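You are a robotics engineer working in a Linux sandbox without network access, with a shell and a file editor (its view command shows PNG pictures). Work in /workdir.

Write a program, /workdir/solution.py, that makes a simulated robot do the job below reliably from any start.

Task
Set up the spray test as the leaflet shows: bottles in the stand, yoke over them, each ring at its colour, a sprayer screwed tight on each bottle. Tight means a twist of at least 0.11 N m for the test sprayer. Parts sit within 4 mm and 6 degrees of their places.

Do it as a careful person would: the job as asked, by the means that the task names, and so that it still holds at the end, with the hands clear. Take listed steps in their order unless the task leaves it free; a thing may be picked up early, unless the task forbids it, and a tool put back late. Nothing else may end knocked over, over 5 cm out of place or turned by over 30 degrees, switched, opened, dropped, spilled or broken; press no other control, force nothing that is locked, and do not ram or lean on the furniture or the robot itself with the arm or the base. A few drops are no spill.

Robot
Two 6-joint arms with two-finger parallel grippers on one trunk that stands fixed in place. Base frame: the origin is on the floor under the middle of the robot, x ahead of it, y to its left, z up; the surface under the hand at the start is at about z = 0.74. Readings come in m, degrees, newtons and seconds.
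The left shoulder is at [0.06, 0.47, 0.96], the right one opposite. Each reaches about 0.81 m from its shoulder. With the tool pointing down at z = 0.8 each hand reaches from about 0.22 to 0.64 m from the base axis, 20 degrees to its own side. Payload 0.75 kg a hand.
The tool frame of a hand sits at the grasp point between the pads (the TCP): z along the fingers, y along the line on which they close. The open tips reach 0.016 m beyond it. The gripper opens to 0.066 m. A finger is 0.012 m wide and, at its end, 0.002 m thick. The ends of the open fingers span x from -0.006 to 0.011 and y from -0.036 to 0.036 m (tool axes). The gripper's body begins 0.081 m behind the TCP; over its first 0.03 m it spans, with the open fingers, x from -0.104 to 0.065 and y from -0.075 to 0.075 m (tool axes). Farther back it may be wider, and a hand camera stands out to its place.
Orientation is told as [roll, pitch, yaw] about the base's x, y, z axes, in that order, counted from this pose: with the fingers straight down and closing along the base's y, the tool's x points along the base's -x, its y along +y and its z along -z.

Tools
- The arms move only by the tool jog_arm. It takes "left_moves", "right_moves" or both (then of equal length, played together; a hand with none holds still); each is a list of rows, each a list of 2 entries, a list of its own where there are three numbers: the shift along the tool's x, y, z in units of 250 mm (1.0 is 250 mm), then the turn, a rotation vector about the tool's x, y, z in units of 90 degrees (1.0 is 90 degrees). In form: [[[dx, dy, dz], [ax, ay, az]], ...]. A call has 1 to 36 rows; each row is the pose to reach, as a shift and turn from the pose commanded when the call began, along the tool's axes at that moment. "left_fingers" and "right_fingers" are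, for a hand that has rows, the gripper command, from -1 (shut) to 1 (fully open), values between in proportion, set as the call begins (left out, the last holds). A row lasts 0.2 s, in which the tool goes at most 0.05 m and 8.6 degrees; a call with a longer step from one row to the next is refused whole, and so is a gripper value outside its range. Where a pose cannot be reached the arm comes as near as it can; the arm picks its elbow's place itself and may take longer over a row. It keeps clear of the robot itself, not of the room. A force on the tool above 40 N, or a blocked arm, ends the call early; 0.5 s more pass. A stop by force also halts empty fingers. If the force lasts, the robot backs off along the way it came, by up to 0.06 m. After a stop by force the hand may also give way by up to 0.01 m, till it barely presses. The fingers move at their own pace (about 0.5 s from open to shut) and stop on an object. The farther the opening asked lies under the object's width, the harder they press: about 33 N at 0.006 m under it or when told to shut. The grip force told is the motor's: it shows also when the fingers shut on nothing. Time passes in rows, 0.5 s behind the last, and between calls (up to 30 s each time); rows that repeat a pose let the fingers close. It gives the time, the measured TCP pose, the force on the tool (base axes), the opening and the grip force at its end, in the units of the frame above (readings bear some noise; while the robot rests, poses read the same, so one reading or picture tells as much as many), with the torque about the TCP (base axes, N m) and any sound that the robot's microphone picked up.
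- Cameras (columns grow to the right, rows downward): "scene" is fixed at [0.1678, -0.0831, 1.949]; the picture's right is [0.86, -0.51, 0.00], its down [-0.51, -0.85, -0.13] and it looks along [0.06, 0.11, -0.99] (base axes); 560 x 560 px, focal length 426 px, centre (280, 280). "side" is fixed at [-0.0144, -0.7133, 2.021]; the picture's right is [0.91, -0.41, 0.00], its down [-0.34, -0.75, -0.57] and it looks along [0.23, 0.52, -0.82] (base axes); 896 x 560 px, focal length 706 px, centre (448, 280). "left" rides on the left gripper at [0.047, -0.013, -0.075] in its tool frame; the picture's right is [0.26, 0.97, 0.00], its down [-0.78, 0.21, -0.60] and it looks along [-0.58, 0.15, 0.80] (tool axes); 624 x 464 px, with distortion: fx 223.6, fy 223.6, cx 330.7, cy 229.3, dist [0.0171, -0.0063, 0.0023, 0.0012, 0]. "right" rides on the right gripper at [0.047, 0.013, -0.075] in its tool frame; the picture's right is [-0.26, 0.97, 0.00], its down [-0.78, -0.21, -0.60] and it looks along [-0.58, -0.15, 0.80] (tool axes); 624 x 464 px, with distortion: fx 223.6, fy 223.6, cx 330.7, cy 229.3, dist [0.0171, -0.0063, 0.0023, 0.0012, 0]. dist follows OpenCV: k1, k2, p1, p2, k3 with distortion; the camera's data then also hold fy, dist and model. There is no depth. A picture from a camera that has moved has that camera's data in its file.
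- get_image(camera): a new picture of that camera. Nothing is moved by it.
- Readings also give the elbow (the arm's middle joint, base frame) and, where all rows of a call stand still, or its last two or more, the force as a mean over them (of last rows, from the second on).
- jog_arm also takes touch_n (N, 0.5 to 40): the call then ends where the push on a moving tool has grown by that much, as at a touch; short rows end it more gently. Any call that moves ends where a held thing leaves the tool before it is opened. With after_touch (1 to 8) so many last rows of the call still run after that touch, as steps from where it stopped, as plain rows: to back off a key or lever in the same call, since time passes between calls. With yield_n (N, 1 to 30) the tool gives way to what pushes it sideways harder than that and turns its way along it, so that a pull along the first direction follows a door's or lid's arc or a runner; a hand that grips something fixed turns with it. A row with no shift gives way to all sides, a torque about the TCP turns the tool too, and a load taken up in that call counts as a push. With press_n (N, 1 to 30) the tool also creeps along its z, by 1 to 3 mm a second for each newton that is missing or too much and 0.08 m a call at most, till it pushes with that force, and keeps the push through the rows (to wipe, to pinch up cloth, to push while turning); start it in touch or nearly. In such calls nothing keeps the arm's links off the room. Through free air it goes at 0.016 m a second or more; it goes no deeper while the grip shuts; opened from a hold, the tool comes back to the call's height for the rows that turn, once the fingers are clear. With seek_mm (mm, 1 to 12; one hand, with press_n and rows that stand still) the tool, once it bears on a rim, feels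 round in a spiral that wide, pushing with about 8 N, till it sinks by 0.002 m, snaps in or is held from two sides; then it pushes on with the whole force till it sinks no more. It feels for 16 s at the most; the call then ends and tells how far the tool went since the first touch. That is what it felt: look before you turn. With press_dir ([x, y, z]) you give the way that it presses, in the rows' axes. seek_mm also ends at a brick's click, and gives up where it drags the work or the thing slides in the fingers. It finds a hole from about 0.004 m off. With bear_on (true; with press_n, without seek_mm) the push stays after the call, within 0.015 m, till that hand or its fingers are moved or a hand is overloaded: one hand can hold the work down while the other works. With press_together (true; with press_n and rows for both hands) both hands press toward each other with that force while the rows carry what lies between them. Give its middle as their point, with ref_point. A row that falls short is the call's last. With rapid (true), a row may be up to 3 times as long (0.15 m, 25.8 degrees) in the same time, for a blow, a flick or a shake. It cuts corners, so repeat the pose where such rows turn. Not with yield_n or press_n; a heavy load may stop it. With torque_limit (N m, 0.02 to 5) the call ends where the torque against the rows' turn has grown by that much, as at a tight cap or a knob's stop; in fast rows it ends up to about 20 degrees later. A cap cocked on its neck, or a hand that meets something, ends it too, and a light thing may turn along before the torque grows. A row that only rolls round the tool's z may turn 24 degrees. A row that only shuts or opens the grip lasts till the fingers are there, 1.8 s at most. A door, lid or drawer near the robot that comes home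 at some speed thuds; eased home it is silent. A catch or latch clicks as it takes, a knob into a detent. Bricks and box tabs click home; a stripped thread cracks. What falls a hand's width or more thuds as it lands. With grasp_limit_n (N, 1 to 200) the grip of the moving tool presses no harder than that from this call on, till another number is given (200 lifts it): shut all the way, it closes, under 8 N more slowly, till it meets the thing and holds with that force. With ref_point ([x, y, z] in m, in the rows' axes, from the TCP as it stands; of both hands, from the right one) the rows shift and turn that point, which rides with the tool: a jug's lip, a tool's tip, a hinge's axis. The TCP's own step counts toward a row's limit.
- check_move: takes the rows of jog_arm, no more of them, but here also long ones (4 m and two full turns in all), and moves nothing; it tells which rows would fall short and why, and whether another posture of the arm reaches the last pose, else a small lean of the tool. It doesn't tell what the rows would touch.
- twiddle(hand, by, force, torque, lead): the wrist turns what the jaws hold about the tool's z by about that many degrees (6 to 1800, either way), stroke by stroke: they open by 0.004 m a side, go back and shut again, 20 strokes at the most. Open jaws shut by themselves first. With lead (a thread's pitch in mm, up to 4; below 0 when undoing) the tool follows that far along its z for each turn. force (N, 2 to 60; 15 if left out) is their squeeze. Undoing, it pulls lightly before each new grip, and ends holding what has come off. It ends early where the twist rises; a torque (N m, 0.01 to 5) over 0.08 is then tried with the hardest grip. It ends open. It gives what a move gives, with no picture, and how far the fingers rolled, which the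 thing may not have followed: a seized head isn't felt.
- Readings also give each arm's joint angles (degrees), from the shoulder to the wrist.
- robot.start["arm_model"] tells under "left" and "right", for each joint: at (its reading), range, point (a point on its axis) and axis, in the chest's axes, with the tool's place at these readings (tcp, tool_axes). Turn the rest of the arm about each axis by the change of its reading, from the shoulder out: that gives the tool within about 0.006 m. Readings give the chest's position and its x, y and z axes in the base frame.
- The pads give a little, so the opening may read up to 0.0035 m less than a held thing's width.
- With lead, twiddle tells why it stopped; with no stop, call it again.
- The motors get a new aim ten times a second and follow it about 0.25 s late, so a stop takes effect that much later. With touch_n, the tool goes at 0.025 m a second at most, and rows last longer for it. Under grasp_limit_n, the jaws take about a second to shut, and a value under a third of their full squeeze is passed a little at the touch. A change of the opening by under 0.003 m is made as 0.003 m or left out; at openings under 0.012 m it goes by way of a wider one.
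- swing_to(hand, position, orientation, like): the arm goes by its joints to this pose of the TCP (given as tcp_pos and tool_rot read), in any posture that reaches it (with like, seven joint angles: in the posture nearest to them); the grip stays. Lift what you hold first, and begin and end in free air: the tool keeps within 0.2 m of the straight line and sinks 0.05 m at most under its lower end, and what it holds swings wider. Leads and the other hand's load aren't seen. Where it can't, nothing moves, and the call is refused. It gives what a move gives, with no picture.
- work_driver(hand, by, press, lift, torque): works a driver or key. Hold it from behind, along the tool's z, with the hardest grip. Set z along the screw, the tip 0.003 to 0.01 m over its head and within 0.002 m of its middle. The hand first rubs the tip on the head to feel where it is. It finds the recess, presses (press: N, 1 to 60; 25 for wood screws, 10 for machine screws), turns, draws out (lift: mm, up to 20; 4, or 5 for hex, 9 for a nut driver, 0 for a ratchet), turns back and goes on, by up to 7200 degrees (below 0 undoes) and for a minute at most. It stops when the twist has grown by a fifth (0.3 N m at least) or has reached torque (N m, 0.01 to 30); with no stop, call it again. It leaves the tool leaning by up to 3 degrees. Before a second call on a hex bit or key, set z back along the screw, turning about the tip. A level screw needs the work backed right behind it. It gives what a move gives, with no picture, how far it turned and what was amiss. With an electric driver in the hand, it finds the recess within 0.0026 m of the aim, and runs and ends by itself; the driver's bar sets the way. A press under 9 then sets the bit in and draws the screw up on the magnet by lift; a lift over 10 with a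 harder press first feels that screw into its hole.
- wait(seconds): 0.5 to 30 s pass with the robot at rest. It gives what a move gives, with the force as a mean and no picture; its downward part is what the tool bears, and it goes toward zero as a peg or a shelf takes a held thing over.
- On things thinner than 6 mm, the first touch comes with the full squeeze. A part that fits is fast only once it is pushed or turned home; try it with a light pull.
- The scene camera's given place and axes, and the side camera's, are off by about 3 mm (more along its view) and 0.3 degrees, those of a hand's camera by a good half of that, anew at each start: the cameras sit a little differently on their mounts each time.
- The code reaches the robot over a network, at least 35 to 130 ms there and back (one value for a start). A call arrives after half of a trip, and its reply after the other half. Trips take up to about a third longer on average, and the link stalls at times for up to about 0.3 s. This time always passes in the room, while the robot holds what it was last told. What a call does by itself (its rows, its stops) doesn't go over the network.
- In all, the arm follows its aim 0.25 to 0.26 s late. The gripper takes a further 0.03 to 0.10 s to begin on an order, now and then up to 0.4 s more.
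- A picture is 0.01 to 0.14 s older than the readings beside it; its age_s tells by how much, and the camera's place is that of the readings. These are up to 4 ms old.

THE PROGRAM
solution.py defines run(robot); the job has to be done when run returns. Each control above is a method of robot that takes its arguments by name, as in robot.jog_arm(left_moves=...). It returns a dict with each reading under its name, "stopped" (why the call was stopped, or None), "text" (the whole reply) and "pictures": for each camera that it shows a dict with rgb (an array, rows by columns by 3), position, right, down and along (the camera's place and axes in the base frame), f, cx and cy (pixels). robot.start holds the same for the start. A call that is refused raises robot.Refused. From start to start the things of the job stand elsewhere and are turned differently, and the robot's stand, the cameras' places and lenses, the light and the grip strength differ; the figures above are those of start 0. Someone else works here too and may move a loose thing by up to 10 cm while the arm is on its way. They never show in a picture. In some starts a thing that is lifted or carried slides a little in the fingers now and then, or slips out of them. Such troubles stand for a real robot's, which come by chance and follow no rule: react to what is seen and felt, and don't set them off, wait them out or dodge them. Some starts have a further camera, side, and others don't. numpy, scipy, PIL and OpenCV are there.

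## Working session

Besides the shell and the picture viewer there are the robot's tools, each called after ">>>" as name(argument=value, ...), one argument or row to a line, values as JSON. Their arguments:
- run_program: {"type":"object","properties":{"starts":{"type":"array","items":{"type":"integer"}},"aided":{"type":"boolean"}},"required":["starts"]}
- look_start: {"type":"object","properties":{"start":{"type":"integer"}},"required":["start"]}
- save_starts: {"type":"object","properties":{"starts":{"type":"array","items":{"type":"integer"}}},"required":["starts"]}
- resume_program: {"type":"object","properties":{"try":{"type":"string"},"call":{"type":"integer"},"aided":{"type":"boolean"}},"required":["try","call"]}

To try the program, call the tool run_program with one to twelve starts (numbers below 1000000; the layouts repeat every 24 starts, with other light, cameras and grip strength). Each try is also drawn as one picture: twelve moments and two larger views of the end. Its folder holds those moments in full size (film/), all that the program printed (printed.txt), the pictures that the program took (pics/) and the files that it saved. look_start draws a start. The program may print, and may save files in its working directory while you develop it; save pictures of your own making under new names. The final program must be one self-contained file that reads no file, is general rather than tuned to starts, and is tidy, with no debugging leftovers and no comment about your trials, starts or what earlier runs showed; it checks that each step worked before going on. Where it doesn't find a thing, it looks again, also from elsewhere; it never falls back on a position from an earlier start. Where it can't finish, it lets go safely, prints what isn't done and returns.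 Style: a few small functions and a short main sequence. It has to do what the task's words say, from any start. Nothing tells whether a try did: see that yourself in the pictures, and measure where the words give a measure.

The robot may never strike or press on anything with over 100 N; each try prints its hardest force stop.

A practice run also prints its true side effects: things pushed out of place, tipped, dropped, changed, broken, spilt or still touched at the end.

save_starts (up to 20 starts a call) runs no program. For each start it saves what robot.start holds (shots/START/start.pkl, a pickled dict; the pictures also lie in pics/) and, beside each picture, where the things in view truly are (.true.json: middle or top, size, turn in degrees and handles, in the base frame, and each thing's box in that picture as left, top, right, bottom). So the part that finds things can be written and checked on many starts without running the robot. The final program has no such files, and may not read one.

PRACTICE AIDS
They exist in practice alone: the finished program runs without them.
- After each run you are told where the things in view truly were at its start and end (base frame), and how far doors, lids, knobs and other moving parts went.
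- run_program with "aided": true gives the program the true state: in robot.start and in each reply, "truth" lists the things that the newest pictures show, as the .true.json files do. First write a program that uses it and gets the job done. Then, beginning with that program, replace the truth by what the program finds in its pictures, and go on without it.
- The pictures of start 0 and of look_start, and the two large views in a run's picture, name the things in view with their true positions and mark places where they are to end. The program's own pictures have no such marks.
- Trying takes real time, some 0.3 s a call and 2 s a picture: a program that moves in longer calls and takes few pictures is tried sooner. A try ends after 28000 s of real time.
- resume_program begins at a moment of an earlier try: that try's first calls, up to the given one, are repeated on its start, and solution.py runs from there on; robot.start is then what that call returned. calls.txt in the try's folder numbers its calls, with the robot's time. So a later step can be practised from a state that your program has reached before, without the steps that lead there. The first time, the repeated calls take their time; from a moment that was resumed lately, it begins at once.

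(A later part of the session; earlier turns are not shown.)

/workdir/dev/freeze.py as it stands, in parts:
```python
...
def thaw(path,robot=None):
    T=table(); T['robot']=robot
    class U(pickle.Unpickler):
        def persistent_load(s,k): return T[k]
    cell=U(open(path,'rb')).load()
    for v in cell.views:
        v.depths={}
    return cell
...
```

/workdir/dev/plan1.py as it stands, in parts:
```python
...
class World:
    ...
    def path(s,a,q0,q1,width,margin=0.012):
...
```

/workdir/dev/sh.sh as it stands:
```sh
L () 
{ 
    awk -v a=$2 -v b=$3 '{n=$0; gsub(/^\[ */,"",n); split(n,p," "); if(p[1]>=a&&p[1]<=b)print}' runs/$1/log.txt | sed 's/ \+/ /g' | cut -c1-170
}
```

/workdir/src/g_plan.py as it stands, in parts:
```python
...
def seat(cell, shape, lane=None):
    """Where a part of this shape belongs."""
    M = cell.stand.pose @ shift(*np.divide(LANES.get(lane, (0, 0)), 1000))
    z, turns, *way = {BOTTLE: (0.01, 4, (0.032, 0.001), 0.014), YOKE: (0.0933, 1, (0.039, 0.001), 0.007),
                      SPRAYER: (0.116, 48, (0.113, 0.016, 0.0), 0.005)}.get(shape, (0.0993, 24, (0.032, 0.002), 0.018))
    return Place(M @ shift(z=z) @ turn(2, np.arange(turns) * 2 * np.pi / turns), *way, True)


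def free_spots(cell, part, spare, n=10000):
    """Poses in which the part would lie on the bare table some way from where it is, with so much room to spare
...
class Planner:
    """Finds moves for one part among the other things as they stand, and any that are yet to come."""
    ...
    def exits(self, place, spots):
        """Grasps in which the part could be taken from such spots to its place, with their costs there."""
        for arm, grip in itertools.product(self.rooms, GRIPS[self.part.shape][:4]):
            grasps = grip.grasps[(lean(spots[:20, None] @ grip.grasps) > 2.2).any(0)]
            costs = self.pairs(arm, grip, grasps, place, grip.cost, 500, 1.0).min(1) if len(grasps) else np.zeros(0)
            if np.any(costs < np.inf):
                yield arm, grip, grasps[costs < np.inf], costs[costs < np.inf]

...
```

```bash
cd /workdir; cat src/e_cell.py src/d_arm.py
```

```text
from d_arm import *


# ---------------------------------------------------------------- what is known of the table

EASY = rad([20, 15, 85, 0, 85, 0])
SIGHT = turn(0, rad(-25))  # brings the middle of a hand camera's free field onto its axis


class Cell:
    """The robot, the things as last seen, and the pictures taken since anything was moved."""

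    def __init__(self, robot):
        self.robot = robot
        self.arms = [Arm(robot, 'left'), Arm(robot, 'right')]
        self.fixed = {name: camera_pose(p) for name, p in robot.start['pictures'].items() if name not in ('left', 'right')}
        self.tints, self.views, self.fixtures, self.parts = {}, [], [], []
        self.stand = self.leaflet = None
        self.unseen, self.mishaps = [], np.zeros((0, 4, 4))

    def cover(self, height):
        """Keeps the arms above this height while there may be things that are not known, and higher where the leaflet may be."""
        x, y = grid(np.arange(0.18, 0.9, 0.015), np.arange(-0.7, 0.7, 0.015))
        self.unseen = [np.c_[x, y, np.where((x < 0.56) | (self.leaflet in self.fixtures), height, 1.01)]]

    def things(self, but=()):
        return [thing for thing in self.fixtures + self.parts if thing not in but and thing.pose is not None]

    def over_table(self, points, margin):
        x, y, _ = np.moveaxis(points - self.stand.pose[:3, 3], -1, 0)
        return (x > margin - 0.19) & (x < 0.48 - margin) & (np.abs(y) < 0.6 - margin)

    def wariness(self, tools):
        """A cost for each tool pose that is near those in which something went wrong."""
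        near = np.abs(tools[:, None] - self.mishaps)[..., :3, :] < [0.3, 0.3, 0.3, 0.012]
        return 2.0 * near.all((2, 3)).sum(1)

    def room(self, arm, but=(), alone=False, coming=()):
        """The room around an arm, but for some things and with those to come; alone, the other arm counts as parked."""
        other = self.arms[arm is self.arms[0]]
        clouds = [thing.points() for thing in [*self.things([arm.load, *but]), *coming]]
        return Room(arm, clouds + self.unseen, other.body(PARKED if alone else other.q, OPEN))

    def picture(self, camera):
        """A new view from a fixed camera, given by its name, or from an arm's."""
        name = getattr(camera, 'side', camera)
        picture = self.robot.get_image(camera=name)['pictures'][name]
        if name != camera:
            camera.track(camera_pose(picture) @ inv(camera.mount))
        view = View(picture, self.fixed[name] if name == camera else camera.camera(camera.q), self.tints.get(name))
        view.camera, view.q, view.postures = camera, getattr(camera, 'q', None), [(arm.q, arm.width) for arm in self.arms]
        self.views = self.views[-35:] + [self.screen(view)]
        return view

    def screen(self, view):
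        """Tells a view where the robot stood in it."""
        bodies = [arm.body(*state) for arm, state in zip(self.arms, view.postures)]
        view.screens, view.depths = [Thing('platform', PLATFORM, pose()), *bodies[0], *bodies[1]], {}
        return view

    def go(self, arm, q):
        """Takes an arm to these joint angles by a clear way; the other one makes room first."""
        other = self.arms[arm is self.arms[0]]
        if np.isnan(q).any():
            raise Setback(f'the {arm.side} arm cannot reach there')
        if not other.parked() and q is not PARKED:
            self.go(other, PARKED)
        if not arm.sure:
            arm.anchor()
        path = self.room(arm).route(q, carried_balls(arm))
        if path is None:
            raise Setback(f'no clear way for the {arm.side} arm')
        for stop in path:
            arm.follow([stop], 0.028 if arm.load else 0.042)

    def park(self):
        for arm in self.arms:
            if not arm.parked():
                self.go(arm, PARKED)

    def overview(self):
        """Parks both arms and takes a picture with each fixed camera."""
        self.park()
        return [self.picture(name) for name in self.fixed]


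def thinned(shape):
    return shape.points[np.unique(np.floor(shape.points / 0.012) @ [1, 1e3, 1e6], return_index=True)[1]]


def carried_balls(arm):
    balls = gripper_balls(arm.width)
    if arm.load is None:
        return balls
    points = thinned(arm.load.shape)
    return np.r_[balls, np.c_[carry(inv(arm.grasp), points), np.full(len(points), 0.004)]]


def viewpoints(cell, arm, target, near, far, steep=(35, 88), n=1500):
    """Joint angles at which the arm's camera sees the target from between near and far, and the camera's places."""
    azimuth, roll = rng.uniform(-np.pi, np.pi, (2, n))
    cameras = (pose(target) @ turn(2, azimuth) @ turn(1, np.pi / 2 + rad(rng.uniform(*steep, n)))
               @ shift(z=-rng.uniform(near, far, n)) @ turn(2, roll) @ SIGHT)
    q = arm.solve(cameras @ inv(arm.mount))
    keep = np.flatnonzero(~np.isnan(q[:, 0]) & (np.abs(q[:, 3]) < 2) & (q[:, 4] < 1.9) & (q[:, 2] > 0.6))[:250]
    keep = keep[cell.room(arm).clearance(q[keep], gripper_balls(OPEN)) > 0.025] if len(keep) else keep
    return q[keep], cameras[keep, :3, 3]


def tour(cell, arm, stops):
    """Takes a picture at each of these joint angles, the nearest first."""
    views, stops = [], list(stops)
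    while stops:
        try:
            cell.go(arm, stops.pop(np.argmin(travel(np.array(stops), arm.goal))))
            views.append(cell.picture(arm))
        except Setback:
            pass
    return views


def find_upright(shape, views, known, middle, x, y, yaw):
    """Finds a large thing that stands on the table within x, y (m) and yaw (degrees) of the middle pose."""
    x, y, yaw = grid(np.arange(-x, x, 0.01), np.arange(-y, y, 0.01), rad(np.arange(-yaw, yaw + 1, 4)))
    search = OutlineSearch(shape, views, known, middle)
    return search.best(search.climb(middle @ shift(x, y) @ turn(2, yaw), spread((5, 5, 0), (0, 0, 2))), STANDING)


def find_fixtures(cell):
    """Finds the stand, the rack beside it and the leaflet with the fixed cameras. The stand then counts as exactly known."""
    views = cell.overview()
    cell.stand = find_upright(STAND, views, [], shift(0.43, 0, TABLE), 0.2, 0.3, 12)
    if cell.stand.share < 0.35:
        raise Setback('the stand is not to be seen')
    rack = Thing('rack', RACK, cell.stand.pose @ shift(0.03, -0.305))
    for name, view in zip(cell.fixed, views):
        seen = Thing('stand', STAND, cell.stand.pose)
        Fit(seen, [view], [rack], spread((10, 10, 2), (0.1, 0.1, 0.5)), reaches=(6, 5, 4, 3, 2, 1.5, 1, 1))
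        view.pose = cell.fixed[name] = cell.stand.pose @ inv(seen.pose) @ view.pose
        cell.tints[name] = view.table
    cell.fixtures = [cell.stand, rack]
    cell.leaflet = find_upright(LEAFLET, views, cell.fixtures, cell.stand.pose @ shift(0.29), 0.12, 0.25, 28)
    if cell.leaflet.share > 0.35:
        cell.fixtures.append(cell.leaflet)


def stand_sighting(cell, view, rough):
    """The stand's pose in the camera's frame and a square root of what that view tells of it."""
    seen, others = Thing('stand', STAND, cell.stand.pose), cell.things([cell.stand])
    if rough:
        turns = np.c_[np.zeros((600, 3)), rng.normal(0, rad(3), (600, 3))]
        poses = nudge(view.pose, turns) @ inv(view.pose) @ seen.pose
        search = OutlineSearch(STAND, [view], [], seen.pose)
        seen = search.best(search.climb(poses, spread(3, 1), 2), spread(12, 3))
    fit = Fit(seen, [view], others, spread(8, 2) if rough else spread(3, 0.6), reaches=(4, 3, 2, 1.5, 1, 1) if rough else (1.5, 1, 1))
    values, vectors = np.linalg.eigh(fit.information)
    return inv(view.pose) @ seen.pose, (vectors * np.sqrt(values.clip(0))).T * (fit.share > 0.45), fit.share


def adjust(cell, arm, views, rough):
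    """Sets the arm's errors so that all its views show the stand in one place. Gives the number of views that agree."""
    sightings, roots, shares = (np.array(a) for a in zip(*(stand_sighting(cell, view, rough) for view in views)))
    q = np.array([view.q for view in views])

    def misses(errors):
        return np.einsum('kij,kj->ki', roots, gap(cell.stand.pose, arm.camera(q, errors) @ sightings))

    for scale in (300, 30, 10, 4, 3, 3):
        miss = misses(arm.errors)
        weights = 1 / np.sqrt(1 + (miss ** 2).sum(1, keepdims=True) / scale ** 2)
        J = np.array([((misses(arm.errors + step * 1e-3) - miss) * weights).ravel() * 1e3 for step in np.diag(ARM_DOUBT)])
        arm.errors = arm.errors - ARM_DOUBT * np.linalg.solve(J @ J.T + np.eye(18), J @ (miss * weights).ravel() + arm.errors / ARM_DOUBT)
    for view in views:
        cell.screen(view).pose = arm.camera(view.q)
    note(arm.side, 'shares', shares, 'misses', norm(misses(arm.errors), axis=1))
    return np.sum((shares > 0.45) & (norm(misses(arm.errors), axis=1) < 5))


def calibrate(cell, arm):
    """Looks at the stand from many postures and learns where the hand truly is."""
    views = []
    for count in (9, 5, 5):
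        q, _ = viewpoints(cell, arm, carry(cell.stand.pose, [0, 0, 0.034]), 0.22, 0.36, n=5000)
        stops = [view.q for view in views] or [q[0]]
        while len(stops) < len(views) + count:
            stops.append(q[travel(q[:, None], np.array(stops)).min(1).argmax()])
        views += tour(cell, arm, stops[len(views):])
        cell.tints[arm.side] = np.median([view.table for view in views], 0)
        for view in views:
            view.table = cell.tints[arm.side]
        adjust(cell, arm, views, True)
        if adjust(cell, arm, views, False) >= 7:
            return
    raise Setback(f'the {arm.side} camera does not find the stand')


def sweep(cell, arm, targets, near=0.22, far=0.32):
    """Takes a picture of each of these points, each from as far as may be from where the pictures so far were taken."""
    stops, places = [], [view.pose[:3, 3] for view in cell.views] + [np.zeros(3)]
    for target in targets:
        q, cameras = viewpoints(cell, arm, target, near, far)
        if len(q):
            k = (norm(cameras[:, None] - places, axis=2).min(1).clip(0, 0.2) - 0.06 * travel(q, EASY)).argmax()
            stops, places = stops + [q[k]], places + [cameras[k]]
    return tour(cell, arm, stops)


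def table_spots(cell, arm):
    """Points that cover the part of the table on an arm's side."""
    x, y = grid([0.28, 0.42, 0.56], np.array([0.22, 0.48]) * -arm.flip[1, 1])
    return np.c_[x, y + cell.stand.pose[1, 3] / 2, np.full(6, TABLE + 0.03)]
from c_vision import *


# ---------------------------------------------------------------- arms

OPEN = 0.066
PARKED = rad([-65, -20, 105, 0, 92, 0])
ARM_DOUBT = np.r_[rad([0.8, 0.8, 0.8, 2, 2, 2]), spread(10, (0.5, 0.5, 1)), spread(1.8, 0.2)]


def hand_balls():
    """Balls (x, y, z, radius) that cover one finger, counted from its inner face, and those that cover the rest of the hand."""
    layers = ((14, -4, 9, 0, 3), (10, -5, 9, 0.3, 4.5), (5, -7, 10, 0.8, 7), (-2, -9, 11, 1.5, 10), (-12, -13, 14, 2.3, 15),
              (-25, -18, 18, 3.4, 22), (-42, -25, 24, 5, 28), (-62, -32, 32, 6, 29))
    finger = [(x, y0 + r, z, r) for z, x0, x1, y0, y1 in layers for r in [(y1 - y0) / 2]
              for x in np.linspace(x0 + r, x1 - r, max(2, int((x1 - x0) / (1.6 * r))))]
    body = [(x, y, -93, 19) for y in np.linspace(-60, 60, 7) for x in (-14, 12)]
    body += [(x, side * y, z, r) for x, y, z, r in ((50, 13, -83, 15), (48, 8, -105, 20), (-80, 12, -118, 22), (-97, 12, -120, 22))
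             for side in (1, -1)]
    body += [(-22, 0, -112, 24), (5, 0, -118, 26), (0, 0, -145, 28), (-55, 0, -122, 20)]
    return np.array(finger) / 1000, np.array(body) / 1000


FINGER_BALLS, BODY_BALLS = hand_balls()


def gripper_balls(width):
    finger = FINGER_BALLS + [0, width / 2, 0, 0]
    return np.concatenate([BODY_BALLS, finger, finger * [1, -1, 1, 1]])


def finger_poses(width):
    return [np.diag([1.0, side, 1, 1]) @ shift(y=width / 2) for side in (1, -1)]


class Arm:
    """One arm. Poses are true ones: errors holds what its joints, its base and its camera are off by."""

    def __init__(self, robot, side):
        self.robot, self.side = robot, side
        self.flip = np.diag([1.0, -1 if side == 'left' else 1, 1, 1])
        self.errors, self.bias = np.zeros(18), np.zeros((2, 6))
        self.load = self.hold = self.grasp = self.origin = None
        self.read(robot.start)
        self.mount = inv(self.nominal(self.q)) @ camera_pose(robot.start['pictures'][side])
        self.goal, self.aim, self.sure = self.q, self.nominal(self.q), False

    def parked(self):
        return np.abs(self.goal - PARKED).max() < 0.1

    def nominal(self, q):
        return self.flip @ chain(q)[6] @ self.flip

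    def base(self, errors=None):
        return nudge(pose(), (self.errors if errors is None else errors)[6:12])

    def frames(self, q, errors=None):
        errors = self.errors if errors is None else errors
        return self.base(errors) @ self.flip @ chain(q + errors[:6]) @ self.flip

    def tool(self, q=None):
        return self.frames(self.q if q is None else q)[6]

    def camera(self, q, errors=None):
        return self.frames(q, errors)[6] @ nudge(self.mount, (self.errors if errors is None else errors)[12:])

    def solve(self, M, slack=0.0):
        """Joint readings at which the tool has this pose; NaN where there are none within slack of the limits."""
        q = posture(self.flip @ inv(self.base()) @ M @ self.flip) - self.errors[:6]
        return np.where(np.all((q > LIMITS[:, 0] - slack) & (q < LIMITS[:, 1] + slack), -1, keepdims=True), q, np.nan)

    def body(self, q, width):
        """The arm as things that hide others in a picture."""
        F = self.frames(q)
        fingers = [Thing('finger', FINGER, F[6] @ M) for M in finger_poses(width)]
        return fingers + [Thing('palm', PALM, F[6]), Thing('upper arm', LIMB, F[1] @ turn(1, CROOK)),
                          Thing('forearm', LIMB, F[2] @ turn(1, np.pi / 2))]

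    def track(self, M):
        """Refines the joint readings, which are told coarsely, with the tool pose as read."""
        F, weights = chain(self.q), np.array([10, 10, 10, 1, 1, 1])
        axes = F[np.arange(6), :3, AXES]
        J = np.c_[np.cross(axes, F[6, :3, 3] - F[:6, :3, 3]), axes] * weights
        self.q = self.q + np.linalg.solve(J @ J.T + 0.5 * np.eye(6), J @ (gap(F[6], self.flip @ M @ self.flip) * weights))
        if self.load:
            self.load.pose = self.tool() @ inv(self.grasp)

    def read(self, reply):
        value = {key[len(self.side) + 1:]: v for key, v in reply.items() if key.startswith(self.side + '_')}
        self.q, self.width, self.force = rad(np.delete(value['joint angles'], 2)), value['gripper_width'], np.array(value['ft_force'])
        self.track(pose(value['tcp_pos'], Rotation.from_euler('xyz', value['tool_rot'], degrees=True).as_matrix()) @ DOWN)

    def command(self, q, way=0.0):
        """What to ask of the joints so that they come to q while turning the given ways (-1 to 1)."""
        middle, half = friction_band(q)
        return q - middle + way * half - (self.bias[0] * (1 + way) + self.bias[1] * (1 - way)) / 2

    def anchor(self):
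        """Commands the present pose outright, so that the shifts of later calls count from a known one."""
        q = self.command(self.q)
        M = self.nominal(q)
        try:
            self.read(self.robot.swing_to(hand=self.side, position=M[:3, 3].tolist(), like=np.insert(deg(q), 2, 0).tolist(),
                                          orientation=Rotation.from_matrix((M @ DOWN)[:3, :3]).as_euler('xyz', degrees=True).tolist()))
            self.aim, self.sure, self.goal = M, True, self.q
        except self.robot.Refused:
            pass

    def send(self, commands, **options):
        poses, last = [], self.aim
        for M in self.nominal(np.array(commands)):
            step = gap(last, M)
            n = int(max(norm(step[:3]) / 0.048, norm(step[3:]) / rad(8.4))) + 1
            poses, last = poses + [nudge(last, step * k / n) for k in range(1, n + 1)], M
        for i in range(0, len(poses), 36):
            rows = gap(pose(), inv(self.aim) @ poses[i:i + 36]).reshape(-1, 2, 3) / [[0.25], [np.pi / 2]]
            reply = self.robot.jog_arm(**{self.side + '_moves': rows.tolist()}, **options)
            self.read(reply)
            self.aim = poses[i:i + 36][-1]
            if reply['stopped'] or 'out of reach' in reply['text']:
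                self.aim, self.goal, self.sure = self.nominal(self.command(self.q)), self.q, False
                raise Setback(f'the {self.side} arm was stopped: {reply["stopped"] or "out of reach"}')

    def pace(self, path, speed):
        """Joint angles along a path, one set for each row, slowing down toward its end."""
        path = np.array([self.goal, *path])
        q = np.concatenate([np.linspace(a, b, 12, endpoint=False) for a, b in zip(path, path[1:])] + [path[-1:]])
        M = self.nominal(q)
        steps = gap(M[:-1], M[1:])
        s = np.r_[0, np.cumsum(np.maximum(norm(steps[:, :3], axis=1), norm(steps[:, 3:], axis=1) * 0.3) + 1e-9)]
        marks, step = [s[-1]], 0.0012
        while marks[-1] > step:
            marks.append(marks[-1] - step)
            step = min(step * 1.7, speed)
        return np.transpose([np.interp(marks[::-1], s, column) for column in q.T])

    def follow(self, path, speed=0.04, learn=0.25):
        """Goes along a path of joint angles, making up for sag and friction."""
        commands, last, way = [], self.q, np.zeros(6)
        for q in self.pace(path, speed):
            way, last = np.clip(way + (q - last) / rad(0.08), -1, 1), q
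            commands.append(self.command(q, way))
        self.goal = last
        self.send(commands + [commands[-1], self.command(last)])
        miss = np.clip(self.q - last, -rad(0.5), rad(0.5))
        self.bias += learn * miss * np.maximum([way, -way], 0)

    def line(self, target, speed=0.015, learn=0.25):
        """Moves the tool straight to a pose."""
        start = self.tool(self.goal)
        step = gap(start, target)
        n = int(max(norm(step[:3]) / 0.012, norm(step[3:]) / 0.08)) + 1
        path = self.solve(nudge(start, step * np.linspace(0, 1, n + 1)[1:, None]), rad(2.5))
        if np.isnan(path).any():
            raise Setback(f'the {self.side} arm cannot go straight there')
        self.follow(path, speed, learn)

    def miss(self):
        """Shift and turn that the tool is off its goal."""
        return gap(self.tool(self.goal), self.tool())

    def feel(self, target, stage=0.015):
        """Moves the tool straight to a pose in short stages; gives how far from it something held the tool back, else 0."""
        start = self.tool(self.goal)
        way = gap(start, target)
        n = int(norm(way[:3]) / stage) + 1
        for k in range(1, n + 1):
            self.line(nudge(start, way * k / n), 0.007, 0.0)
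            note('   feel miss', self.miss()[:3] * 1000, deg(self.miss()[3:]), 'force', self.force)
            if self.miss()[:3] @ unit(way[:3]) < -0.006:
                self.goal = self.q
                return norm(gap(self.tool(), target)[:3])
        return 0.0

    def grip(self, width):
        self.goal = self.q
        self.send([self.command(self.goal)] * 3, **{self.side + '_fingers': float(np.clip(2 * width / OPEN - 1, -1, 1))})


# ---------------------------------------------------------------- keeping clear

def travel(a, b):
    """About how far the arm's parts sweep between two sets of joint angles, in units of half a metre."""
    return norm((a - b) * [1, 1, 0.8, 0.45, 0.45, 0.3], axis=-1)


class Room:
    """Distances from an arm to the things on the table, the table itself, the robot and its other arm."""

    def __init__(self, arm, clouds, other):
        self.arm, self.cloud = arm, np.concatenate(clouds)
        self.tree = cKDTree(self.cloud, balanced_tree=False, compact_nodes=False)
        self.top = self.cloud[:, 2].max()
        self.other = cKDTree(np.concatenate([thing.points() for thing in other]))

    def distance(self, points):
        """From points to the things and the table; all that is beyond 0.08 m counts as that."""
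        distance = np.minimum(points[..., 2] - TABLE, 0.08)
        low = (points[..., 2] < self.top + 0.08) & (distance > 0)
        distance[low] = np.minimum(distance[low], self.tree.query(points[low], distance_upper_bound=0.08)[0])
        return distance

    def clearance(self, q, balls):
        """For each set of joint angles, the least room around the forearm and the balls that ride with the tool."""
        F = self.arm.frames(q)
        elbow, wrist = F[2, :, None, :3, 3], F[4, :, None, :3, 3]
        hand = carry(F[6], balls[:, :3])
        centres = np.concatenate([hand, elbow + (wrist - elbow) * np.linspace(0.2, 1.06, 7)[:, None]], 1)
        radii = np.r_[balls[:, 3], [0.047] * 7]
        x, y, z = np.moveaxis(carry(self.arm.flip @ inv(self.arm.base()), centres), -1, 0)
        platform = np.hypot((x - 0.177).clip(0), (z - 0.83).clip(0)) - 0.015
        trunk = np.hypot((np.hypot(x - SHOULDER[0], y - SHOULDER[1]) - 0.09).clip(0), (z - 1.02).clip(0))
        room = (np.minimum(np.minimum(platform, trunk), self.distance(centres)) - radii).min(1)
        for a, b, radius in ((elbow, wrist, 0.018), (F[1, :, None, :3, 3], elbow, 0.04)):
            t = (((hand - a) * (b - a)).sum(2, keepdims=True) / 0.09).clip(0, 1)
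            room = np.minimum(room, 10 * (norm(hand - a - t * (b - a), axis=2) - balls[:, 3] - radius).min(1))
        return np.minimum(room, self.other.query(centres[:, ::4], distance_upper_bound=0.2)[0].min(1) - 0.09)

    def route(self, target, balls):
        """Joint angles to pass through on a short, clear way to the target; None where there is none.
        Ways are grown from both ends till they meet, and may be the narrower the longer that takes."""
        arm, ends = self.arm, np.array([self.arm.goal, target])
        near, margin = self.clearance(ends, balls) - 0.002, 0.018

        def free(a, b):
            q = np.linspace(a, b, int(travel(a, b) / 0.016) + 2)[::-1]
            allowed = (near + 0.08 * travel(q[:, None], ends)).min(1).clip(None, margin)
            return all(np.all(self.clearance(q[part], balls) > allowed[part]) for part in (np.s_[::6], np.s_[:]))

        def shortened(way):
            k = next(k for k in range(len(way) - 1, 0, -1) if k == 1 or free(way[0], way[k]))
            return [way[0], *(shortened(way[k:]) if k < len(way) - 1 else way[-1:])]

        if free(*ends):
            return [target]
        trees, found = [[[q]] for q in ends], []
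        for k in range(1500):
            margin, own, far = max(0.018 - 2e-5 * k, 0.005), trees[k % 2], trees[1 - k % 2]
            way = max((own[i] for i in rng.integers(len(own), size=2)), key=lambda way: arm.tool(way[-1])[2, 3])
            if rng.random() < 0.65:
                q = arm.solve(nudge(arm.tool(way[-1]), rng.normal(size=6) * spread(35, rng.choice([0, 8])) + [0, 0, 0.03, 0, 0, 0]))
            else:
                q = np.clip(way[-1] + (ends[1 - k % 2] - way[-1]) * rng.random(6) + rng.normal([0, -0.2, 0, 0, 0, 0], 0.15), *LIMITS.T)
            if not np.isnan(q[0]) and free(way[-1], q):
                own.append([*way, q])
                rest = min(far, key=lambda rest: travel(rest[-1], q))
                if free(q, rest[-1]):
                    found.append(np.array(shortened([*way, q, *rest[::-1]][::1 - 2 * (k % 2)])))
            if len(found) > 5 or (found and k > 150):
                return min(found, key=lambda way: np.sum(travel(way[1:], way[:-1]) + 0.1))[1:]
```

```bash
cd /workdir; . dev/sh.sh; grep -E '===|SETBACK|setback|INJ|deliver' runs/031_start37/log.txt | sed 's/ \+/ /g' | cut -c1-150 | sed -n '28,60p'; echo; grep -E '===|SETBACK|setback|INJ|deliver' runs/031_start34/log.txt | sed 's/ \+/ /g' | cut -c1-150 | sed -n '25,110p'
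```

```text
[ 290 625] SETBACK injected: the held thing left the tool
[ 303 651] === move green ring green right grip 0 cost 1.9 tilt 20/20 [ 0.41 -0.47 0.74] [0.34 0.08 0.84]
[ 312 667] deliver goal cost 1.1 [0.34 0.08 0.84]
[ 323 695] === move yellow ring yellow right grip 0 cost 1.5 tilt 0/0 [ 0.27 -0.26 0.75] [ 0.34 -0.02 0.84]
[ 332 714] deliver goal cost 0.8 [ 0.34 -0.02 0.84]
[ 343 732] === move sprayer blue right grip 0 cost 2.1 tilt 45/45 [ 0.41 -0.3 0.84] [0.45 0.08 0.86]
[ 353 753] deliver goal cost 1.1 [0.45 0.08 0.86]
[ 354 755] !! INJECTED drop sprayer [ 0.47 -0.15 0.98]
[ 357 759] setback injected: the held thing left the tool
[ 358 760] SETBACK injected: the held thing left the tool
[ 371 789] === move sprayer ASIDE right grip 3 cost 20.5 tilt 8/15 [ 0.47 -0.11 0.76] [ 0.28 -0.25 0.76]
[ 374 816] SETBACK the sprayer is not where it should be
[ 386 843] === move sprayer blue right grip 4 cost 10.2 tilt 17/48 [ 0.34 -0.1 0.81] [ 0.25 -0.02 0.76]
[ 395 874] deliver spot cost 5.7 [ 0.29 -0.31 0.76]
[ 408 902] === move sprayer blue right grip 4 cost 10.4 tilt 2/0 [ 0.28 -0.33 0.76] [0.26 0.18 0.76]
[ 417 932] deliver spot cost 6.2 [ 0.31 -0.41 0.76]
[ 427 947] === move sprayer blue right grip 4 cost 11.3 tilt 19/20 [ 0.31 -0.43 0.76] [0.32 0.21 0.76]
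[ 435 970] deliver spot cost 7.4 [ 0.28 -0.38 0.76]
[ 445 984] === move sprayer blue right grip 1 cost 7.8 tilt 17/18 [ 0.5 -0.35 0.76] [ 0.28 -0.12 0.76]
[ 455 1017] deliver spot cost 5.4 [ 0.55 -0.47 0.76]
[ 465 1032] === move sprayer blue right grip 4 cost 12.6 tilt 1/0 [ 0.28 -0.39 0.76] [0.25 0.07 0.76]
[ 475 1062] deliver spot cost 8.2 [ 0.28 -0.26 0.76]
[ 485 1078] === move sprayer blue right grip 4 cost 10.0 tilt 2/0 [ 0.56 -0.46 0.76] [0.27 0.16 0.76]
[ 494 1107] deliver spot cost 6.4 [ 0.49 -0.49 0.76]
[ 504 1122] === move sprayer blue right grip 2 cost 11.3 tilt 16/15 [ 0.5 -0.48 0.76] [0.25 0.07 0.76]
[ 513 1145] deliver spot cost 7.3 [ 0.56 -0.48 0.76]
[ 523 1161] === move sprayer blue right grip 1 cost 11.5 tilt 2/0 [ 0.57 -0.46 0.76] [0.24 0.04 0.76]
[ 532 1184] deliver spot cost 8.2 [ 0.56 -0.44 0.76]
[ 542 1199] === move sprayer blue right grip 4 cost 12.8 tilt 2/0 [ 0.56 -0.42 0.76] [0.26 0.15 0.76]
[ 551 1222] deliver spot cost 9.2 [ 0.52 -0.48 0.76]
[ 561 1237] === move sprayer blue right grip 1 cost 12.4 tilt 11/10 [ 0.53 -0.47 0.76] [ 0.28 -0.12 0.76]
[ 570 1260] deliver spot cost 10.3 [ 0.3 -0.48 0.76]
[ 581 1279] === move sprayer blue right grip 4 cost 13.8 tilt 2/0 [ 0.28 -0.28 0.76] [ 0.25 -0.03 0.76]

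[ 271 599] === move blue ring blue right grip 0 cost 3.7 tilt 38/38 [ 0.26 -0.29 0.75] [0.44 0.13 0.84]
[ 282 627] deliver goal cost 3.5 [0.44 0.13 0.84]
[ 295 652] === move red ring red right grip 0 cost 1.8 tilt 20/20 [ 0.31 -0.09 0.75] [0.44 0.03 0.84]
[ 304 669] deliver goal cost 0.8 [0.44 0.03 0.84]
[ 316 691] === move green ring green right grip 0 cost 2.0 tilt 30/30 [ 0.34 -0.4 0.75] [0.33 0.13 0.84]
[ 325 709] deliver goal cost 1.2 [0.33 0.13 0.84]
[ 327 716] !! INJECTED drop green ring [ 0.54 -0.2 0.92]
[ 330 720] setback injected: the held thing left the tool
[ 331 721] SETBACK injected: the held thing left the tool
[ 348 761] === move green ring green right grip 0 cost 1.9 tilt 30/30 [ 0.56 -0.21 0.74] [0.33 0.13 0.84]
[ 357 779] deliver goal cost 0.8 [0.33 0.13 0.84]
[ 368 800] === move yellow ring yellow right grip 0 cost 1.7 tilt 10/10 [ 0.3 -0.19 0.75] [0.33 0.02 0.84]
[ 377 817] deliver goal cost 0.9 [0.33 0.02 0.84]
[ 388 837] === move sprayer blue right grip 1 cost 7.4 tilt 27/29 [ 0.49 -0.35 0.76] [ 0.28 -0.15 0.76]
[ 398 865] deliver spot cost 5.6 [ 0.55 -0.41 0.76]
[ 408 882] === move sprayer blue right grip 1 cost 6.8 tilt 3/0 [ 0.49 -0.17 0.76] [ 0.29 -0.16 0.76]
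[ 417 909] deliver spot cost 5.2 [ 0.28 -0.29 0.76]
[ 429 934] === move sprayer blue right grip 1 cost 7.2 tilt 2/0 [ 0.27 -0.31 0.76] [ 0.27 -0.16 0.76]
[ 437 958] deliver spot cost 6.1 [ 0.28 -0.21 0.76]
[ 448 976] === move sprayer blue right grip 1 cost 8.3 tilt 2/0 [ 0.28 -0.23 0.76] [ 0.27 -0.14 0.76]
[ 456 1001] deliver spot cost 7.2 [ 0.31 -0.44 0.76]
[ 468 1028] === move sprayer blue right grip 1 cost 8.0 tilt 2/0 [ 0.56 -0.39 0.76] [ 0.29 -0.16 0.76]
[ 476 1054] deliver spot cost 6.3 [ 0.27 -0.15 0.76]
[ 489 1084] === move sprayer blue left grip 1 cost 5.3 tilt 35/60 [ 0.26 -0.17 0.76] [0.44 0.13 0.86]
[ 502 1117] deliver goal cost 3.0 [0.44 0.13 0.86]
[ 503 1120] !! INJECTED drop sprayer [ 0.3 -0.17 0.99]
[ 506 1125] setback injected: the held thing left the tool
[ 507 1125] SETBACK injected: the held thing left the tool
[ 522 1163] === move sprayer blue right grip 1 cost 10.0 tilt 2/0 [ 0.3 -0.43 0.76] [ 0.28 -0.13 0.76]
[ 531 1193] deliver spot cost 8.2 [ 0.48 -0.43 0.76]
[ 542 1212] === move sprayer blue right grip 2 cost 12.3 tilt 90/30 [ 0.41 -0.25 0.84] [ 0.3 -0.24 0.76]
[ 553 1245] deliver spot cost 6.6 [ 0.29 -0.44 0.76]
[ 565 1274] === move sprayer blue right grip 0 cost 2.7 tilt 60/60 [ 0.41 -0.2 0.84] [0.44 0.13 0.86]
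[ 576 1299] deliver goal cost 1.7 [0.44 0.13 0.86]
[ 634 1416] === move sprayer red right grip 1 cost 2.9 tilt 35/60 [ 0.47 -0.42 0.76] [0.44 0.03 0.86]
[ 644 1439] deliver goal cost 1.8 [0.44 0.03 0.86]
[ 697 1552] === move sprayer green right grip 1 cost 3.0 tilt 35/60 [ 0.28 -0.42 0.76] [0.33 0.13 0.86]
[ 706 1573] deliver goal cost 4.0 [0.33 0.13 0.86]
[ 758 1674] deliver goal cost 4.2 [0.33 0.13 0.86]
[ 781 1720] setback the right arm cannot go straight there
[ 782 1726] deliver back cost inf [ 0.29 -0.44 0.76]
[ 782 1726] setback the right arm cannot reach there
[ 782 1726] deliver back cost inf [ 0.29 -0.44 0.76]
[ 782 1726] setback the right arm cannot reach there
[ 782 1726] SETBACK the sprayer cannot be put down
[ 805 1797] === move sprayer green right grip 4 cost 10.2 tilt 40/48 [ 0.19 -0.19 0.81] [ 0.32 -0.43 0.76]
[ 814 1821] deliver spot cost 7.4 [ 0.28 -0.4 0.76]
[ 825 1843] === move sprayer green right grip 1 cost 3.4 tilt 25/70 [ 0.27 -0.39 0.76] [0.33 0.13 0.86]
[ 836 1865] deliver goal cost 2.1 [0.33 0.13 0.86]
[ 858 1909] deliver spot cost 8.2 [ 0.52 -0.44 0.76]
[ 869 1934] === move sprayer green right grip 1 cost 5.3 tilt 26/70 [ 0.5 -0.44 0.76] [0.33 0.13 0.86]
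[ 878 1951] deliver goal cost 4.1 [0.33 0.13 0.86]
[ 901 1999] deliver spot cost 10.4 [ 0.35 -0.44 0.76]
[ 912 2027] === move sprayer green right grip 1 cost 5.8 tilt 35/60 [ 0.34 -0.43 0.76] [0.33 0.13 0.86]
[ 921 2044] deliver goal cost 3.3 [0.33 0.13 0.86]
[ 942 2089] deliver spot cost 11.6 [ 0.35 -0.44 0.76]
[ 955 2119] === move sprayer green right grip 1 cost 9.4 tilt 35/60 [ 0.33 -0.43 0.76] [0.33 0.13 0.86]
[ 964 2140] deliver goal cost 4.7 [0.33 0.13 0.86]
[ 985 2182] deliver spot cost 12.5 [ 0.35 -0.44 0.76]
[ 999 2217] === move sprayer green right grip 1 cost 11.8 tilt 35/60 [ 0.33 -0.43 0.76] [0.33 0.13 0.86]
[1008 2239] deliver goal cost 6.9 [0.33 0.13 0.86]
[1037 2301] deliver spot cost 13.5 [ 0.29 -0.43 0.76]
[1051 2332] === move sprayer green right grip 1 cost 9.4 tilt 35/60 [ 0.27 -0.42 0.76] [0.33 0.13 0.86]
[1060 2358] deliver goal cost 9.0 [0.33 0.13 0.86]
[1083 2412] deliver spot cost 14.6 [ 0.34 -0.44 0.76]
[1096 2446] === move sprayer green right grip 1 cost 9.8 tilt 35/60 [ 0.32 -0.42 0.76] [0.33 0.13 0.86]
[1105 2472] deliver goal cost 10.4 [0.33 0.13 0.86]
[1127 2522] deliver spot cost 15.6 [ 0.3 -0.44 0.76]
[1140 2555] === move sprayer green right grip 1 cost 13.4 tilt 35/60 [ 0.28 -0.43 0.76] [0.33 0.13 0.86]
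[1149 2580] deliver goal cost 11.4 [0.33 0.13 0.86]
[1171 2629] deliver spot cost 16.6 [ 0.34 -0.44 0.76]
[1182 2662] === move sprayer green left grip 0 cost 14.8 tilt 4/15 [0.33 0.14 0.85] [0.33 0.13 0.86]
[1186 2684] SETBACK the sprayer is not where it should be
[1200 2715] === move sprayer green left grip 0 cost 14.8 tilt 16/15 [0.34 0.13 0.85] [0.33 0.13 0.86]
[1209 2743] deliver goal cost 0.4 [0.33 0.13 0.86]
[1210 2745] !! INJECTED drop sprayer [0.34 0.12 0.97]
[1213 2749] setback injected: the held thing left the tool
[1214 2750] SETBACK injected: the held thing left the tool
[1297 2991] === move sprayer green left grip 1 cost 7.0 tilt 50/40 [0.4 0.11 0.91] [0.42 0.37 0.76]
[1302 3022] SETBACK the sprayer is not where it should be
[1315 3054] === move sprayer green left grip 1 cost 7.2 tilt 66/25 [0.4 0.12 0.91] [0.43 0.4 0.76]
[1326 3089] deliver spot cost 5.8 [0.48 0.36 0.76]
[1338 3115] === move sprayer green left grip 1 cost 2.9 tilt 19/80 [0.5 0.37 0.76] [0.33 0.13 0.86]
[1347 3136] deliver goal cost 1.7 [0.33 0.13 0.86]
[1407 3256] === move sprayer yellow right grip 1 cost 3.1 tilt 19/80 [ 0.33 -0.43 0.76] [0.33 0.02 0.86]
[1417 3280] deliver goal cost 1.7 [0.33 0.02 0.86]
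```

```bash
cd /workdir; cat dev/freeze.py; cat dev/sim.py; cat dev/stub_drop.py; cat dev/inject.py; ls tmp | grep fz_
```

```text
"""freeze.py run func n1 n2 ...: replays a run with its own code and pickles the cell at the first entry of func at or after each call number.
thaw(path) loads it under the present code."""
import sys,pickle,builtins,os
import numpy as np
def table():
    import j_main as J
    T={k:getattr(J,k) for k in 'STAND RACK LEAFLET BOTTLE YOKE SPRAYER FINGER PALM LIMB PLATFORM'.split()}
    T.update({'ring'+k:v for k,v in J.RINGS.items()})
    for k,sh in list(T.items()):
        for i,g in enumerate(J.GRIPS.get(sh,[])): T['%s/%d'%(k,i)]=g
    return T
def thaw(path,robot=None):
    T=table(); T['robot']=robot
    class U(pickle.Unpickler):
        def persistent_load(s,k): return T[k]
    cell=U(open(path,'rb')).load()
    for v in cell.views:
        v.depths={}
    return cell
if __name__=='__main__':
    d='/workdir/runs/'+sys.argv[1]; sys.path[:0]=[d+'/src']; func=sys.argv[2]; ns=sorted(map(int,sys.argv[3:]))
    def calls(path):
        with open(path+'/calls.pkl','rb') as f:
            while True:
                try: yield pickle.load(f)
                except EOFError: return
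    class Again:
        Refused=KeyError
        def __init__(s): s.it=calls(d); s.start=next(s.it)[2]; s.n=0
        def __getattr__(s,name):
            def call(**kw):
                nm,k,r=next(s.it); s.n+=1; s.last=r
                assert nm==name and all(np.allclose(kw[x],k[x],atol=1e-3) for x in kw if x.endswith('moves')),(s.n,nm,name)
                return r
            return call
    builtins.note=builtins.show=builtins.judge=lambda *a:None
    import j_main
    if '--drops' in os.environ.get('FZ',''):
        sys.path.append('/workdir/dev'); import inject; os.chdir(d); inject.install(dict(bottle=.35,yoke=.5,ring=.25,sprayer=.3))
    r=Again(); ids={id(v):k for k,v in table().items()}; ids[id(r)]='robot'
    class P(pickle.Pickler):
        def persistent_id(s,o): return ids.get(id(o))
    f0=getattr(j_main,func)
    def f(cell,*a,**k):
        if r.n>=ns[0]:
            path='/workdir/tmp/fz_%s_%d.pkl'%(sys.argv[1],ns.pop(0)); P(open(path,'wb')).dump(cell); print(path,r.n)
            if not ns: os._exit(0)
        return f0(cell,*a,**k)
    for m in list(sys.modules.values()):
        if getattr(m,'__file__',None) and d in m.__file__ and getattr(m,func,None) is f0: setattr(m,func,f)
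    j_main.run(r)
"""planning-only simulation: ideal arm, perfect sight with a little noise"""
import sys,builtins,time; sys.path[:0]=['/workdir/src','/workdir/dev']
from data import *
builtins.show=lambda *a:None; builtins.judge=lambda *a:None
import d_arm,h_move,i_screw,j_main,g_plan
from j_main import *
d_arm.friction_band=lambda q:(np.zeros(6),np.zeros(6))
noise=np.random.default_rng(5)
def jiggle(M,c,mm,dg): return nudge(pose(c),noise.normal(size=6)*spread(mm,dg))@pose(-c)@M
def locate(cell,part,view,*a): part.pose=jiggle(part.pose,part.middle(),(.6,.6,.3),.4)
def inspect(cell,arm):
    arm.load.pose=jiggle(arm.load.pose,arm.tool()[:3,3],.5,.7); arm.grasp=inv(arm.load.pose)@arm.tool()
def find_missing(cell):
    for p in missing(cell): p.pose=p.last
def tighten(cell,s):
    st=plan_stroke(cell,s); arm,tools=st.arm,st.tools; cell.go(arm,arm.solve(shift(z=.04)@tools[0])); arm.grip(0); arm.feel(tools[0])
    tools=tools[:st.idle+int((THREAD-s.turned)/NOTCH)+4]; k,_=crank(arm,tools,200); g=min(NOTCH*(k-st.idle),THREAD-s.turned)
    arm.follow(arm.solve(tools[max(k-3,0):k][::-1]),0.008,0.0); arm.line(shift(z=.04)@arm.tool(arm.goal)); arm.grip(OPEN); s.pose=s.pose@turn(2,-g); s.turned+=g; s.tight=s.turned>THREAD-.001; builtins.note('cranked',arm.side,180-deg(lean(tools[0])))
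h_move.locate=locate; h_move.inspect=inspect; h_move.drift=lambda *a:np.zeros(3); j_main.find_missing=find_missing; j_main.tighten=tighten
def setup(s):
    cell,truth=load(s,views=False); cell.parts=list_parts(); cell.unseen=[]
    for p,(n,M) in zip(cell.parts,pickle.load(open(f'/workdir/tmp/parts{s}.pkl','rb'))): p.pose=M
    r=cell.robot; cell.picture=lambda c:None
    for a in cell.arms: a.robot=r; r.q[a.side]=PARKED.copy(); a.read(r.reply()); a.goal=a.q; a.aim=a.nominal(a.q); a.sure=True
    st={'w':0}; f0=h_move.fetch
    def fetch(cell,move):
        st['w']=move.grip.width-.001
        try: f0(cell,move)
        finally: st['w']=0
    j_main.fetch=fetch
    r.fingers=lambda h,w:r.w.__setitem__(h,max(w,st['w']))
    return cell
def play(s,verbose=False,cell=None):
    cell=cell or setup(s); out=[]
    def note(*a):
        t=' '.join(map(str,a))
        if verbose and not t.startswith('  '): print(t)
        if t.startswith('=== move'):
            if len(out)>90: raise SystemExit
            out.append(' %s%s%s%s:%s'%('!' if a[2]=='ASIDE' else '',a[1][0].upper() if 'ring' not in a[1] else a[1][0],a[3][0],a[5] or '',a[6][5:]))
        if t.startswith('deliver') and a[1]!='goal': out.append('~' if a[1]=='spot' else '<')
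        if t.lower().startswith('setback'): out.append(' [%s]'%t)
        if t.startswith('cranked'): out.append('@%s%.0f'%(a[1][0],a[2]))
    builtins.note=note; t=time.time(); pr=builtins.print
    try: j_main.print=lambda *a:None; j_main.Cell=lambda r:cell; j_main.run(cell.robot)
    except SystemExit: out.append(' LOOP')
    print(s,'FAIL' if open_steps(cell) else 'ok','%.0fs calls %d'%(time.time()-t,cell.robot.calls),''.join(out),flush=True); return cell
if __name__=='__main__':
    for s in sys.argv[1:]: play(int(s.rstrip('v')),s.endswith('v'))
import sys; sys.path[:0]=['/workdir/src','/workdir/dev']
import hooks, j_main, inject
def run(robot):
    inject.install(dict(bottle=.35,yoke=.5,ring=.25,sprayer=.3))
    j_main.run(hooks.install(robot))
"""development only: lets go of some loads in mid-carry, to practise the recovery"""
import os,re,numpy as np
def install(share,kinds=('bottle','yoke','ring','sprayer')):
    import j_main as J,builtins
    R=np.random.default_rng(int(re.search(r'start(\d+)',os.getcwd()).group(1))); st={'arm':None,'done':set()}
    f0,s0=J.fetch,J.Arm.send
    def fetch(cell,move):
        f0(cell,move); k=move.part.name.split()[-1]
        st['arm']=move.arm if id(move.part) not in st['done'] and R.random()<share[k] else None; st['row']=int(R.choice([3,4,5,6,7,8,10,12]))
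    def send(arm,commands,**o):
        if st['arm'] is arm and arm.load and not o:
            r=st['row']
            if len(commands)<r+9: st['row']=max(1,r-3); return s0(arm,commands)
            st['arm']=None; st['done'].add(id(arm.load)); s0(arm,commands[:r]); builtins.note('   !! INJECTED drop',arm.load.name,arm.load.middle())
            s0(arm,commands[r:r+3],**{arm.side+'_fingers':float(min(1,2*(arm.hold.width+.016)/.066-1))}); s0(arm,[commands[r+2]]*3); s0(arm,[commands[r+2]]*4,**{arm.side+'_fingers':-1.})
            arm.aim,arm.goal,arm.sure=arm.aim,arm.q,False
            raise J.Setback('injected: the held thing left the tool')
        return s0(arm,commands,**o)
    J.fetch,J.Arm.send=fetch,send; J.MOST_SETBACKS=25
fz_028_start41_170.pkl
fz_028_start41_200.pkl
fz_030_start25_158.pkl
fz_031_start35_160.pkl
fz_031_start35_212.pkl
fz_031_start37_395.pkl
fz_031_start37_417.pkl
fz_031_start39_375.pkl
```

```bash
cd /workdir; export OMP_NUM_THREADS=1 OPENBLAS_NUM_THREADS=1; cat > tmp/t40.py <<'E'
import sys,builtins; sys.path[:0]=['/workdir/src','/workdir/dev']
builtins.note=builtins.show=builtins.judge=lambda *a:None
from j_main import *
from freeze import thaw
cell=thaw('tmp/fz_031_start37_395.pkl')
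arm=[a for a in cell.arms if a.load][0]
goal=seat(cell,SPRAYER,'blue')
for least in (-0.001,0.0003,0.0015,0.003):
    p=Planner(cell,arm.load); p.least=least
    spots,h=free_spots(cell,arm.load,0)
    print(least,[(a.side,GRIPS[SPRAYER].index(g),len(gr),round(c.min(),1)) for a,g,gr,c in p.exits(goal,spots)])
E
python tmp/t40.py; . dev/sh.sh; L 031_start34 706 782 | grep -v 'feel miss' | grep -v drift | head -90
```

```text
-0.001 [('left', 1, 38, np.float64(1.6)), ('left', 2, 19, np.float64(2.5)), ('left', 3, 15, np.float64(3.2)), ('right', 1, 6, np.float64(2.5))]
0.0003 [('left', 1, 38, np.float64(1.6)), ('left', 2, 19, np.float64(2.5)), ('left', 3, 15, np.float64(3.2)), ('right', 1, 6, np.float64(3.4))]
0.0015 [('left', 1, 38, np.float64(1.6)), ('left', 2, 19, np.float64(2.5)), ('left', 3, 15, np.float64(3.2))]
0.003 [('left', 1, 38, np.float64(1.6)), ('left', 2, 19, np.float64(2.5)), ('left', 3, 15, np.float64(3.2))]
[ 706 1573] inspect sprayer share 0.77 count 217 width 30.0 slid [ -3.7 -0.27 -1.94 2.94 0.81 -11.99]
[ 706 1573] deliver goal cost 4.0 [0.33 0.13 0.86]
[ 711 1590] inspect sprayer share 0.77 count 215 width 30.0 slid [ 0.39 0.02 -0.46 1.08 0.11 0.77]
[ 711 1590] offset [1.18 1.1 0.25] to mend [ 1.22 -0.48 -3.76] [-0.31 -0.35 1.29]
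[ 717 1603] lowered 0 [ 1.41 1.75 21.92] [ 0.19 -0.54 0.29]
[ 718 1603] inspect sprayer share 0.65 count 143 width 30.0 slid [-0.27 -0.02 0.35 -0.33 -0.33 -0.36]
[ 718 1603] offset [ 1.02 0.4 -0.46] to mend [-1. -2.06 -6.88] [-0.26 0.99 -0.76]
[ 720 1608] peck [1.27 0.26 0. ] short 20.7
[ 722 1611] peck [-1.23 0.74 0. ] short 22.5
[ 724 1615] peck [ 0.45 -1.52 0. ] short 21.3
[ 727 1619] inspect sprayer share 0.66 count 140 width 30.0 slid [-0.03 -0.05 0.03 -0.15 0.02 -0.14]
[ 727 1619] lowered 1 [ 1.59 1.14 22.36] [ 0.64 -0.82 0.43]
[ 728 1619] inspect sprayer share 0.66 count 140 width 30.0 slid [-0. -0. 0.08 0.62 -0.81 1.16]
[ 728 1619] offset [ 1.22 1.5 -0.51] to mend [-0.51 0.49 -6.81] [-1.46 1.09 0.81]
[ 730 1625] peck [0.76 1.54 0. ] short 20.3
[ 732 1628] peck [-1.73 -0.68 0. ] short 22.1
[ 734 1632] peck [ 1.87 -0.72 0. ] short 21.0
[ 737 1636] inspect sprayer share 0.65 count 142 width 30.0 slid [-0.07 0.06 0.09 -0.23 0.49 -0.72]
[ 737 1636] lowered 1 [ 4.23 2.7 21.7 ] [-0.17 -0.58 1. ]
[ 738 1636] inspect sprayer share 0.67 count 142 width 30.0 slid [ 0.1 0.04 -0.12 0.09 0.18 0.07]
[ 738 1636] offset [ 0.92 0.9 -0.26] to mend [-3.07 -1.92 -6.08] [ 0.14 0.29 -0.92]
[ 740 1642] peck [-0.95 1.92 0. ] short 19.8
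[ 742 1646] peck [-0.63 -2.19 0. ] short 21.9
[ 744 1649] peck [2.06 1.26 0. ] short 20.9
[ 747 1653] inspect sprayer share 0.67 count 143 width 30.0 slid [-0.11 -0. 0.04 0.2 -0.19 0.37]
[ 747 1653] lowered 1 [ 3.57 3.79 21.86] [ 0.71 -0.88 -0.09]
[ 748 1653] inspect sprayer share 0.69 count 141 width 30.0 slid [ 0.01 0.04 -0.01 0.15 0.07 0.05]
[ 748 1653] offset [ 1.18 1.76 -0.4 ] to mend [-2.39 -1.97 -6.26] [-0.65 0.74 0.23]
[ 750 1658] peck [-2.51 0.49 0. ] short 19.6
[ 752 1662] peck [ 1.61 -2.17 0. ] short 19.3
[ 754 1666] peck [0.3 2.82 0. ] short 20.1
[ 757 1669] inspect sprayer share 0.65 count 138 width 30.0 slid [ 0.12 -0. -0.09 -0.27 0.28 -0.31]
[ 757 1669] lowered 1 [ 1.47 6.25 19.78] [ 0.39 -0.25 0.7 ]
[ 758 1674] deliver goal cost 4.2 [0.33 0.13 0.86]
[ 762 1681] inspect sprayer share 0.77 count 214 width 30.0 slid [ 0.36 0.08 -0.21 0.27 0.22 0.49]
[ 762 1681] offset [ 0.09 -0.37 -0.2 ] to mend [1.63 0.58 2.98] [ 0.18 -0.92 0.51]
[ 768 1694] lowered 0 [ 0.36 -0.11 20.35] [ 0.06 -0.49 0.2 ]
[ 769 1694] inspect sprayer share 0.65 count 144 width 30.0 slid [-0.3 -0.03 0.13 0.13 -0.4 0.16]
[ 769 1694] offset [ 1.12 0.7 -0.5 ] to mend [ 0.53 0.33 -5.57] [-0.4 0.72 0.01]
[ 771 1698] peck [1.06 0.75 0. ] short 19.9
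[ 773 1702] peck [-1.43 0.18 0. ] short 18.3
[ 776 1707] peck [ 1.02 -1.21 0. ] short 8.9
[ 779 1711] inspect sprayer share 0.65 count 95 width 30.0 slid [ 11.15 1.48 12.99 18.99 -73.76 -17.49]
[ 779 1711] lowered 1 [2.85 4.59 2.19] [ 31.65 -68.24 -22.61]
[ 781 1720] inspect sprayer share 0.66 count 100 width 30.0 slid [-11.58 -4.25 20.59 0.29 0.03 -4.18]
[ 781 1720] offset [ 0.4 1.04 -0.02] to mend [-22.87 -17.11 0.28] [-31.27 70.59 19.11]
[ 781 1720] setback the right arm cannot go straight there
[ 782 1726] deliver back cost inf [ 0.29 -0.44 0.76]
[ 782 1726] setback the right arm cannot reach there
[ 782 1726] deliver back cost inf [ 0.29 -0.44 0.76]
[ 782 1726] setback the right arm cannot reach there
[ 782 1726] SETBACK the sprayer cannot be put down
```

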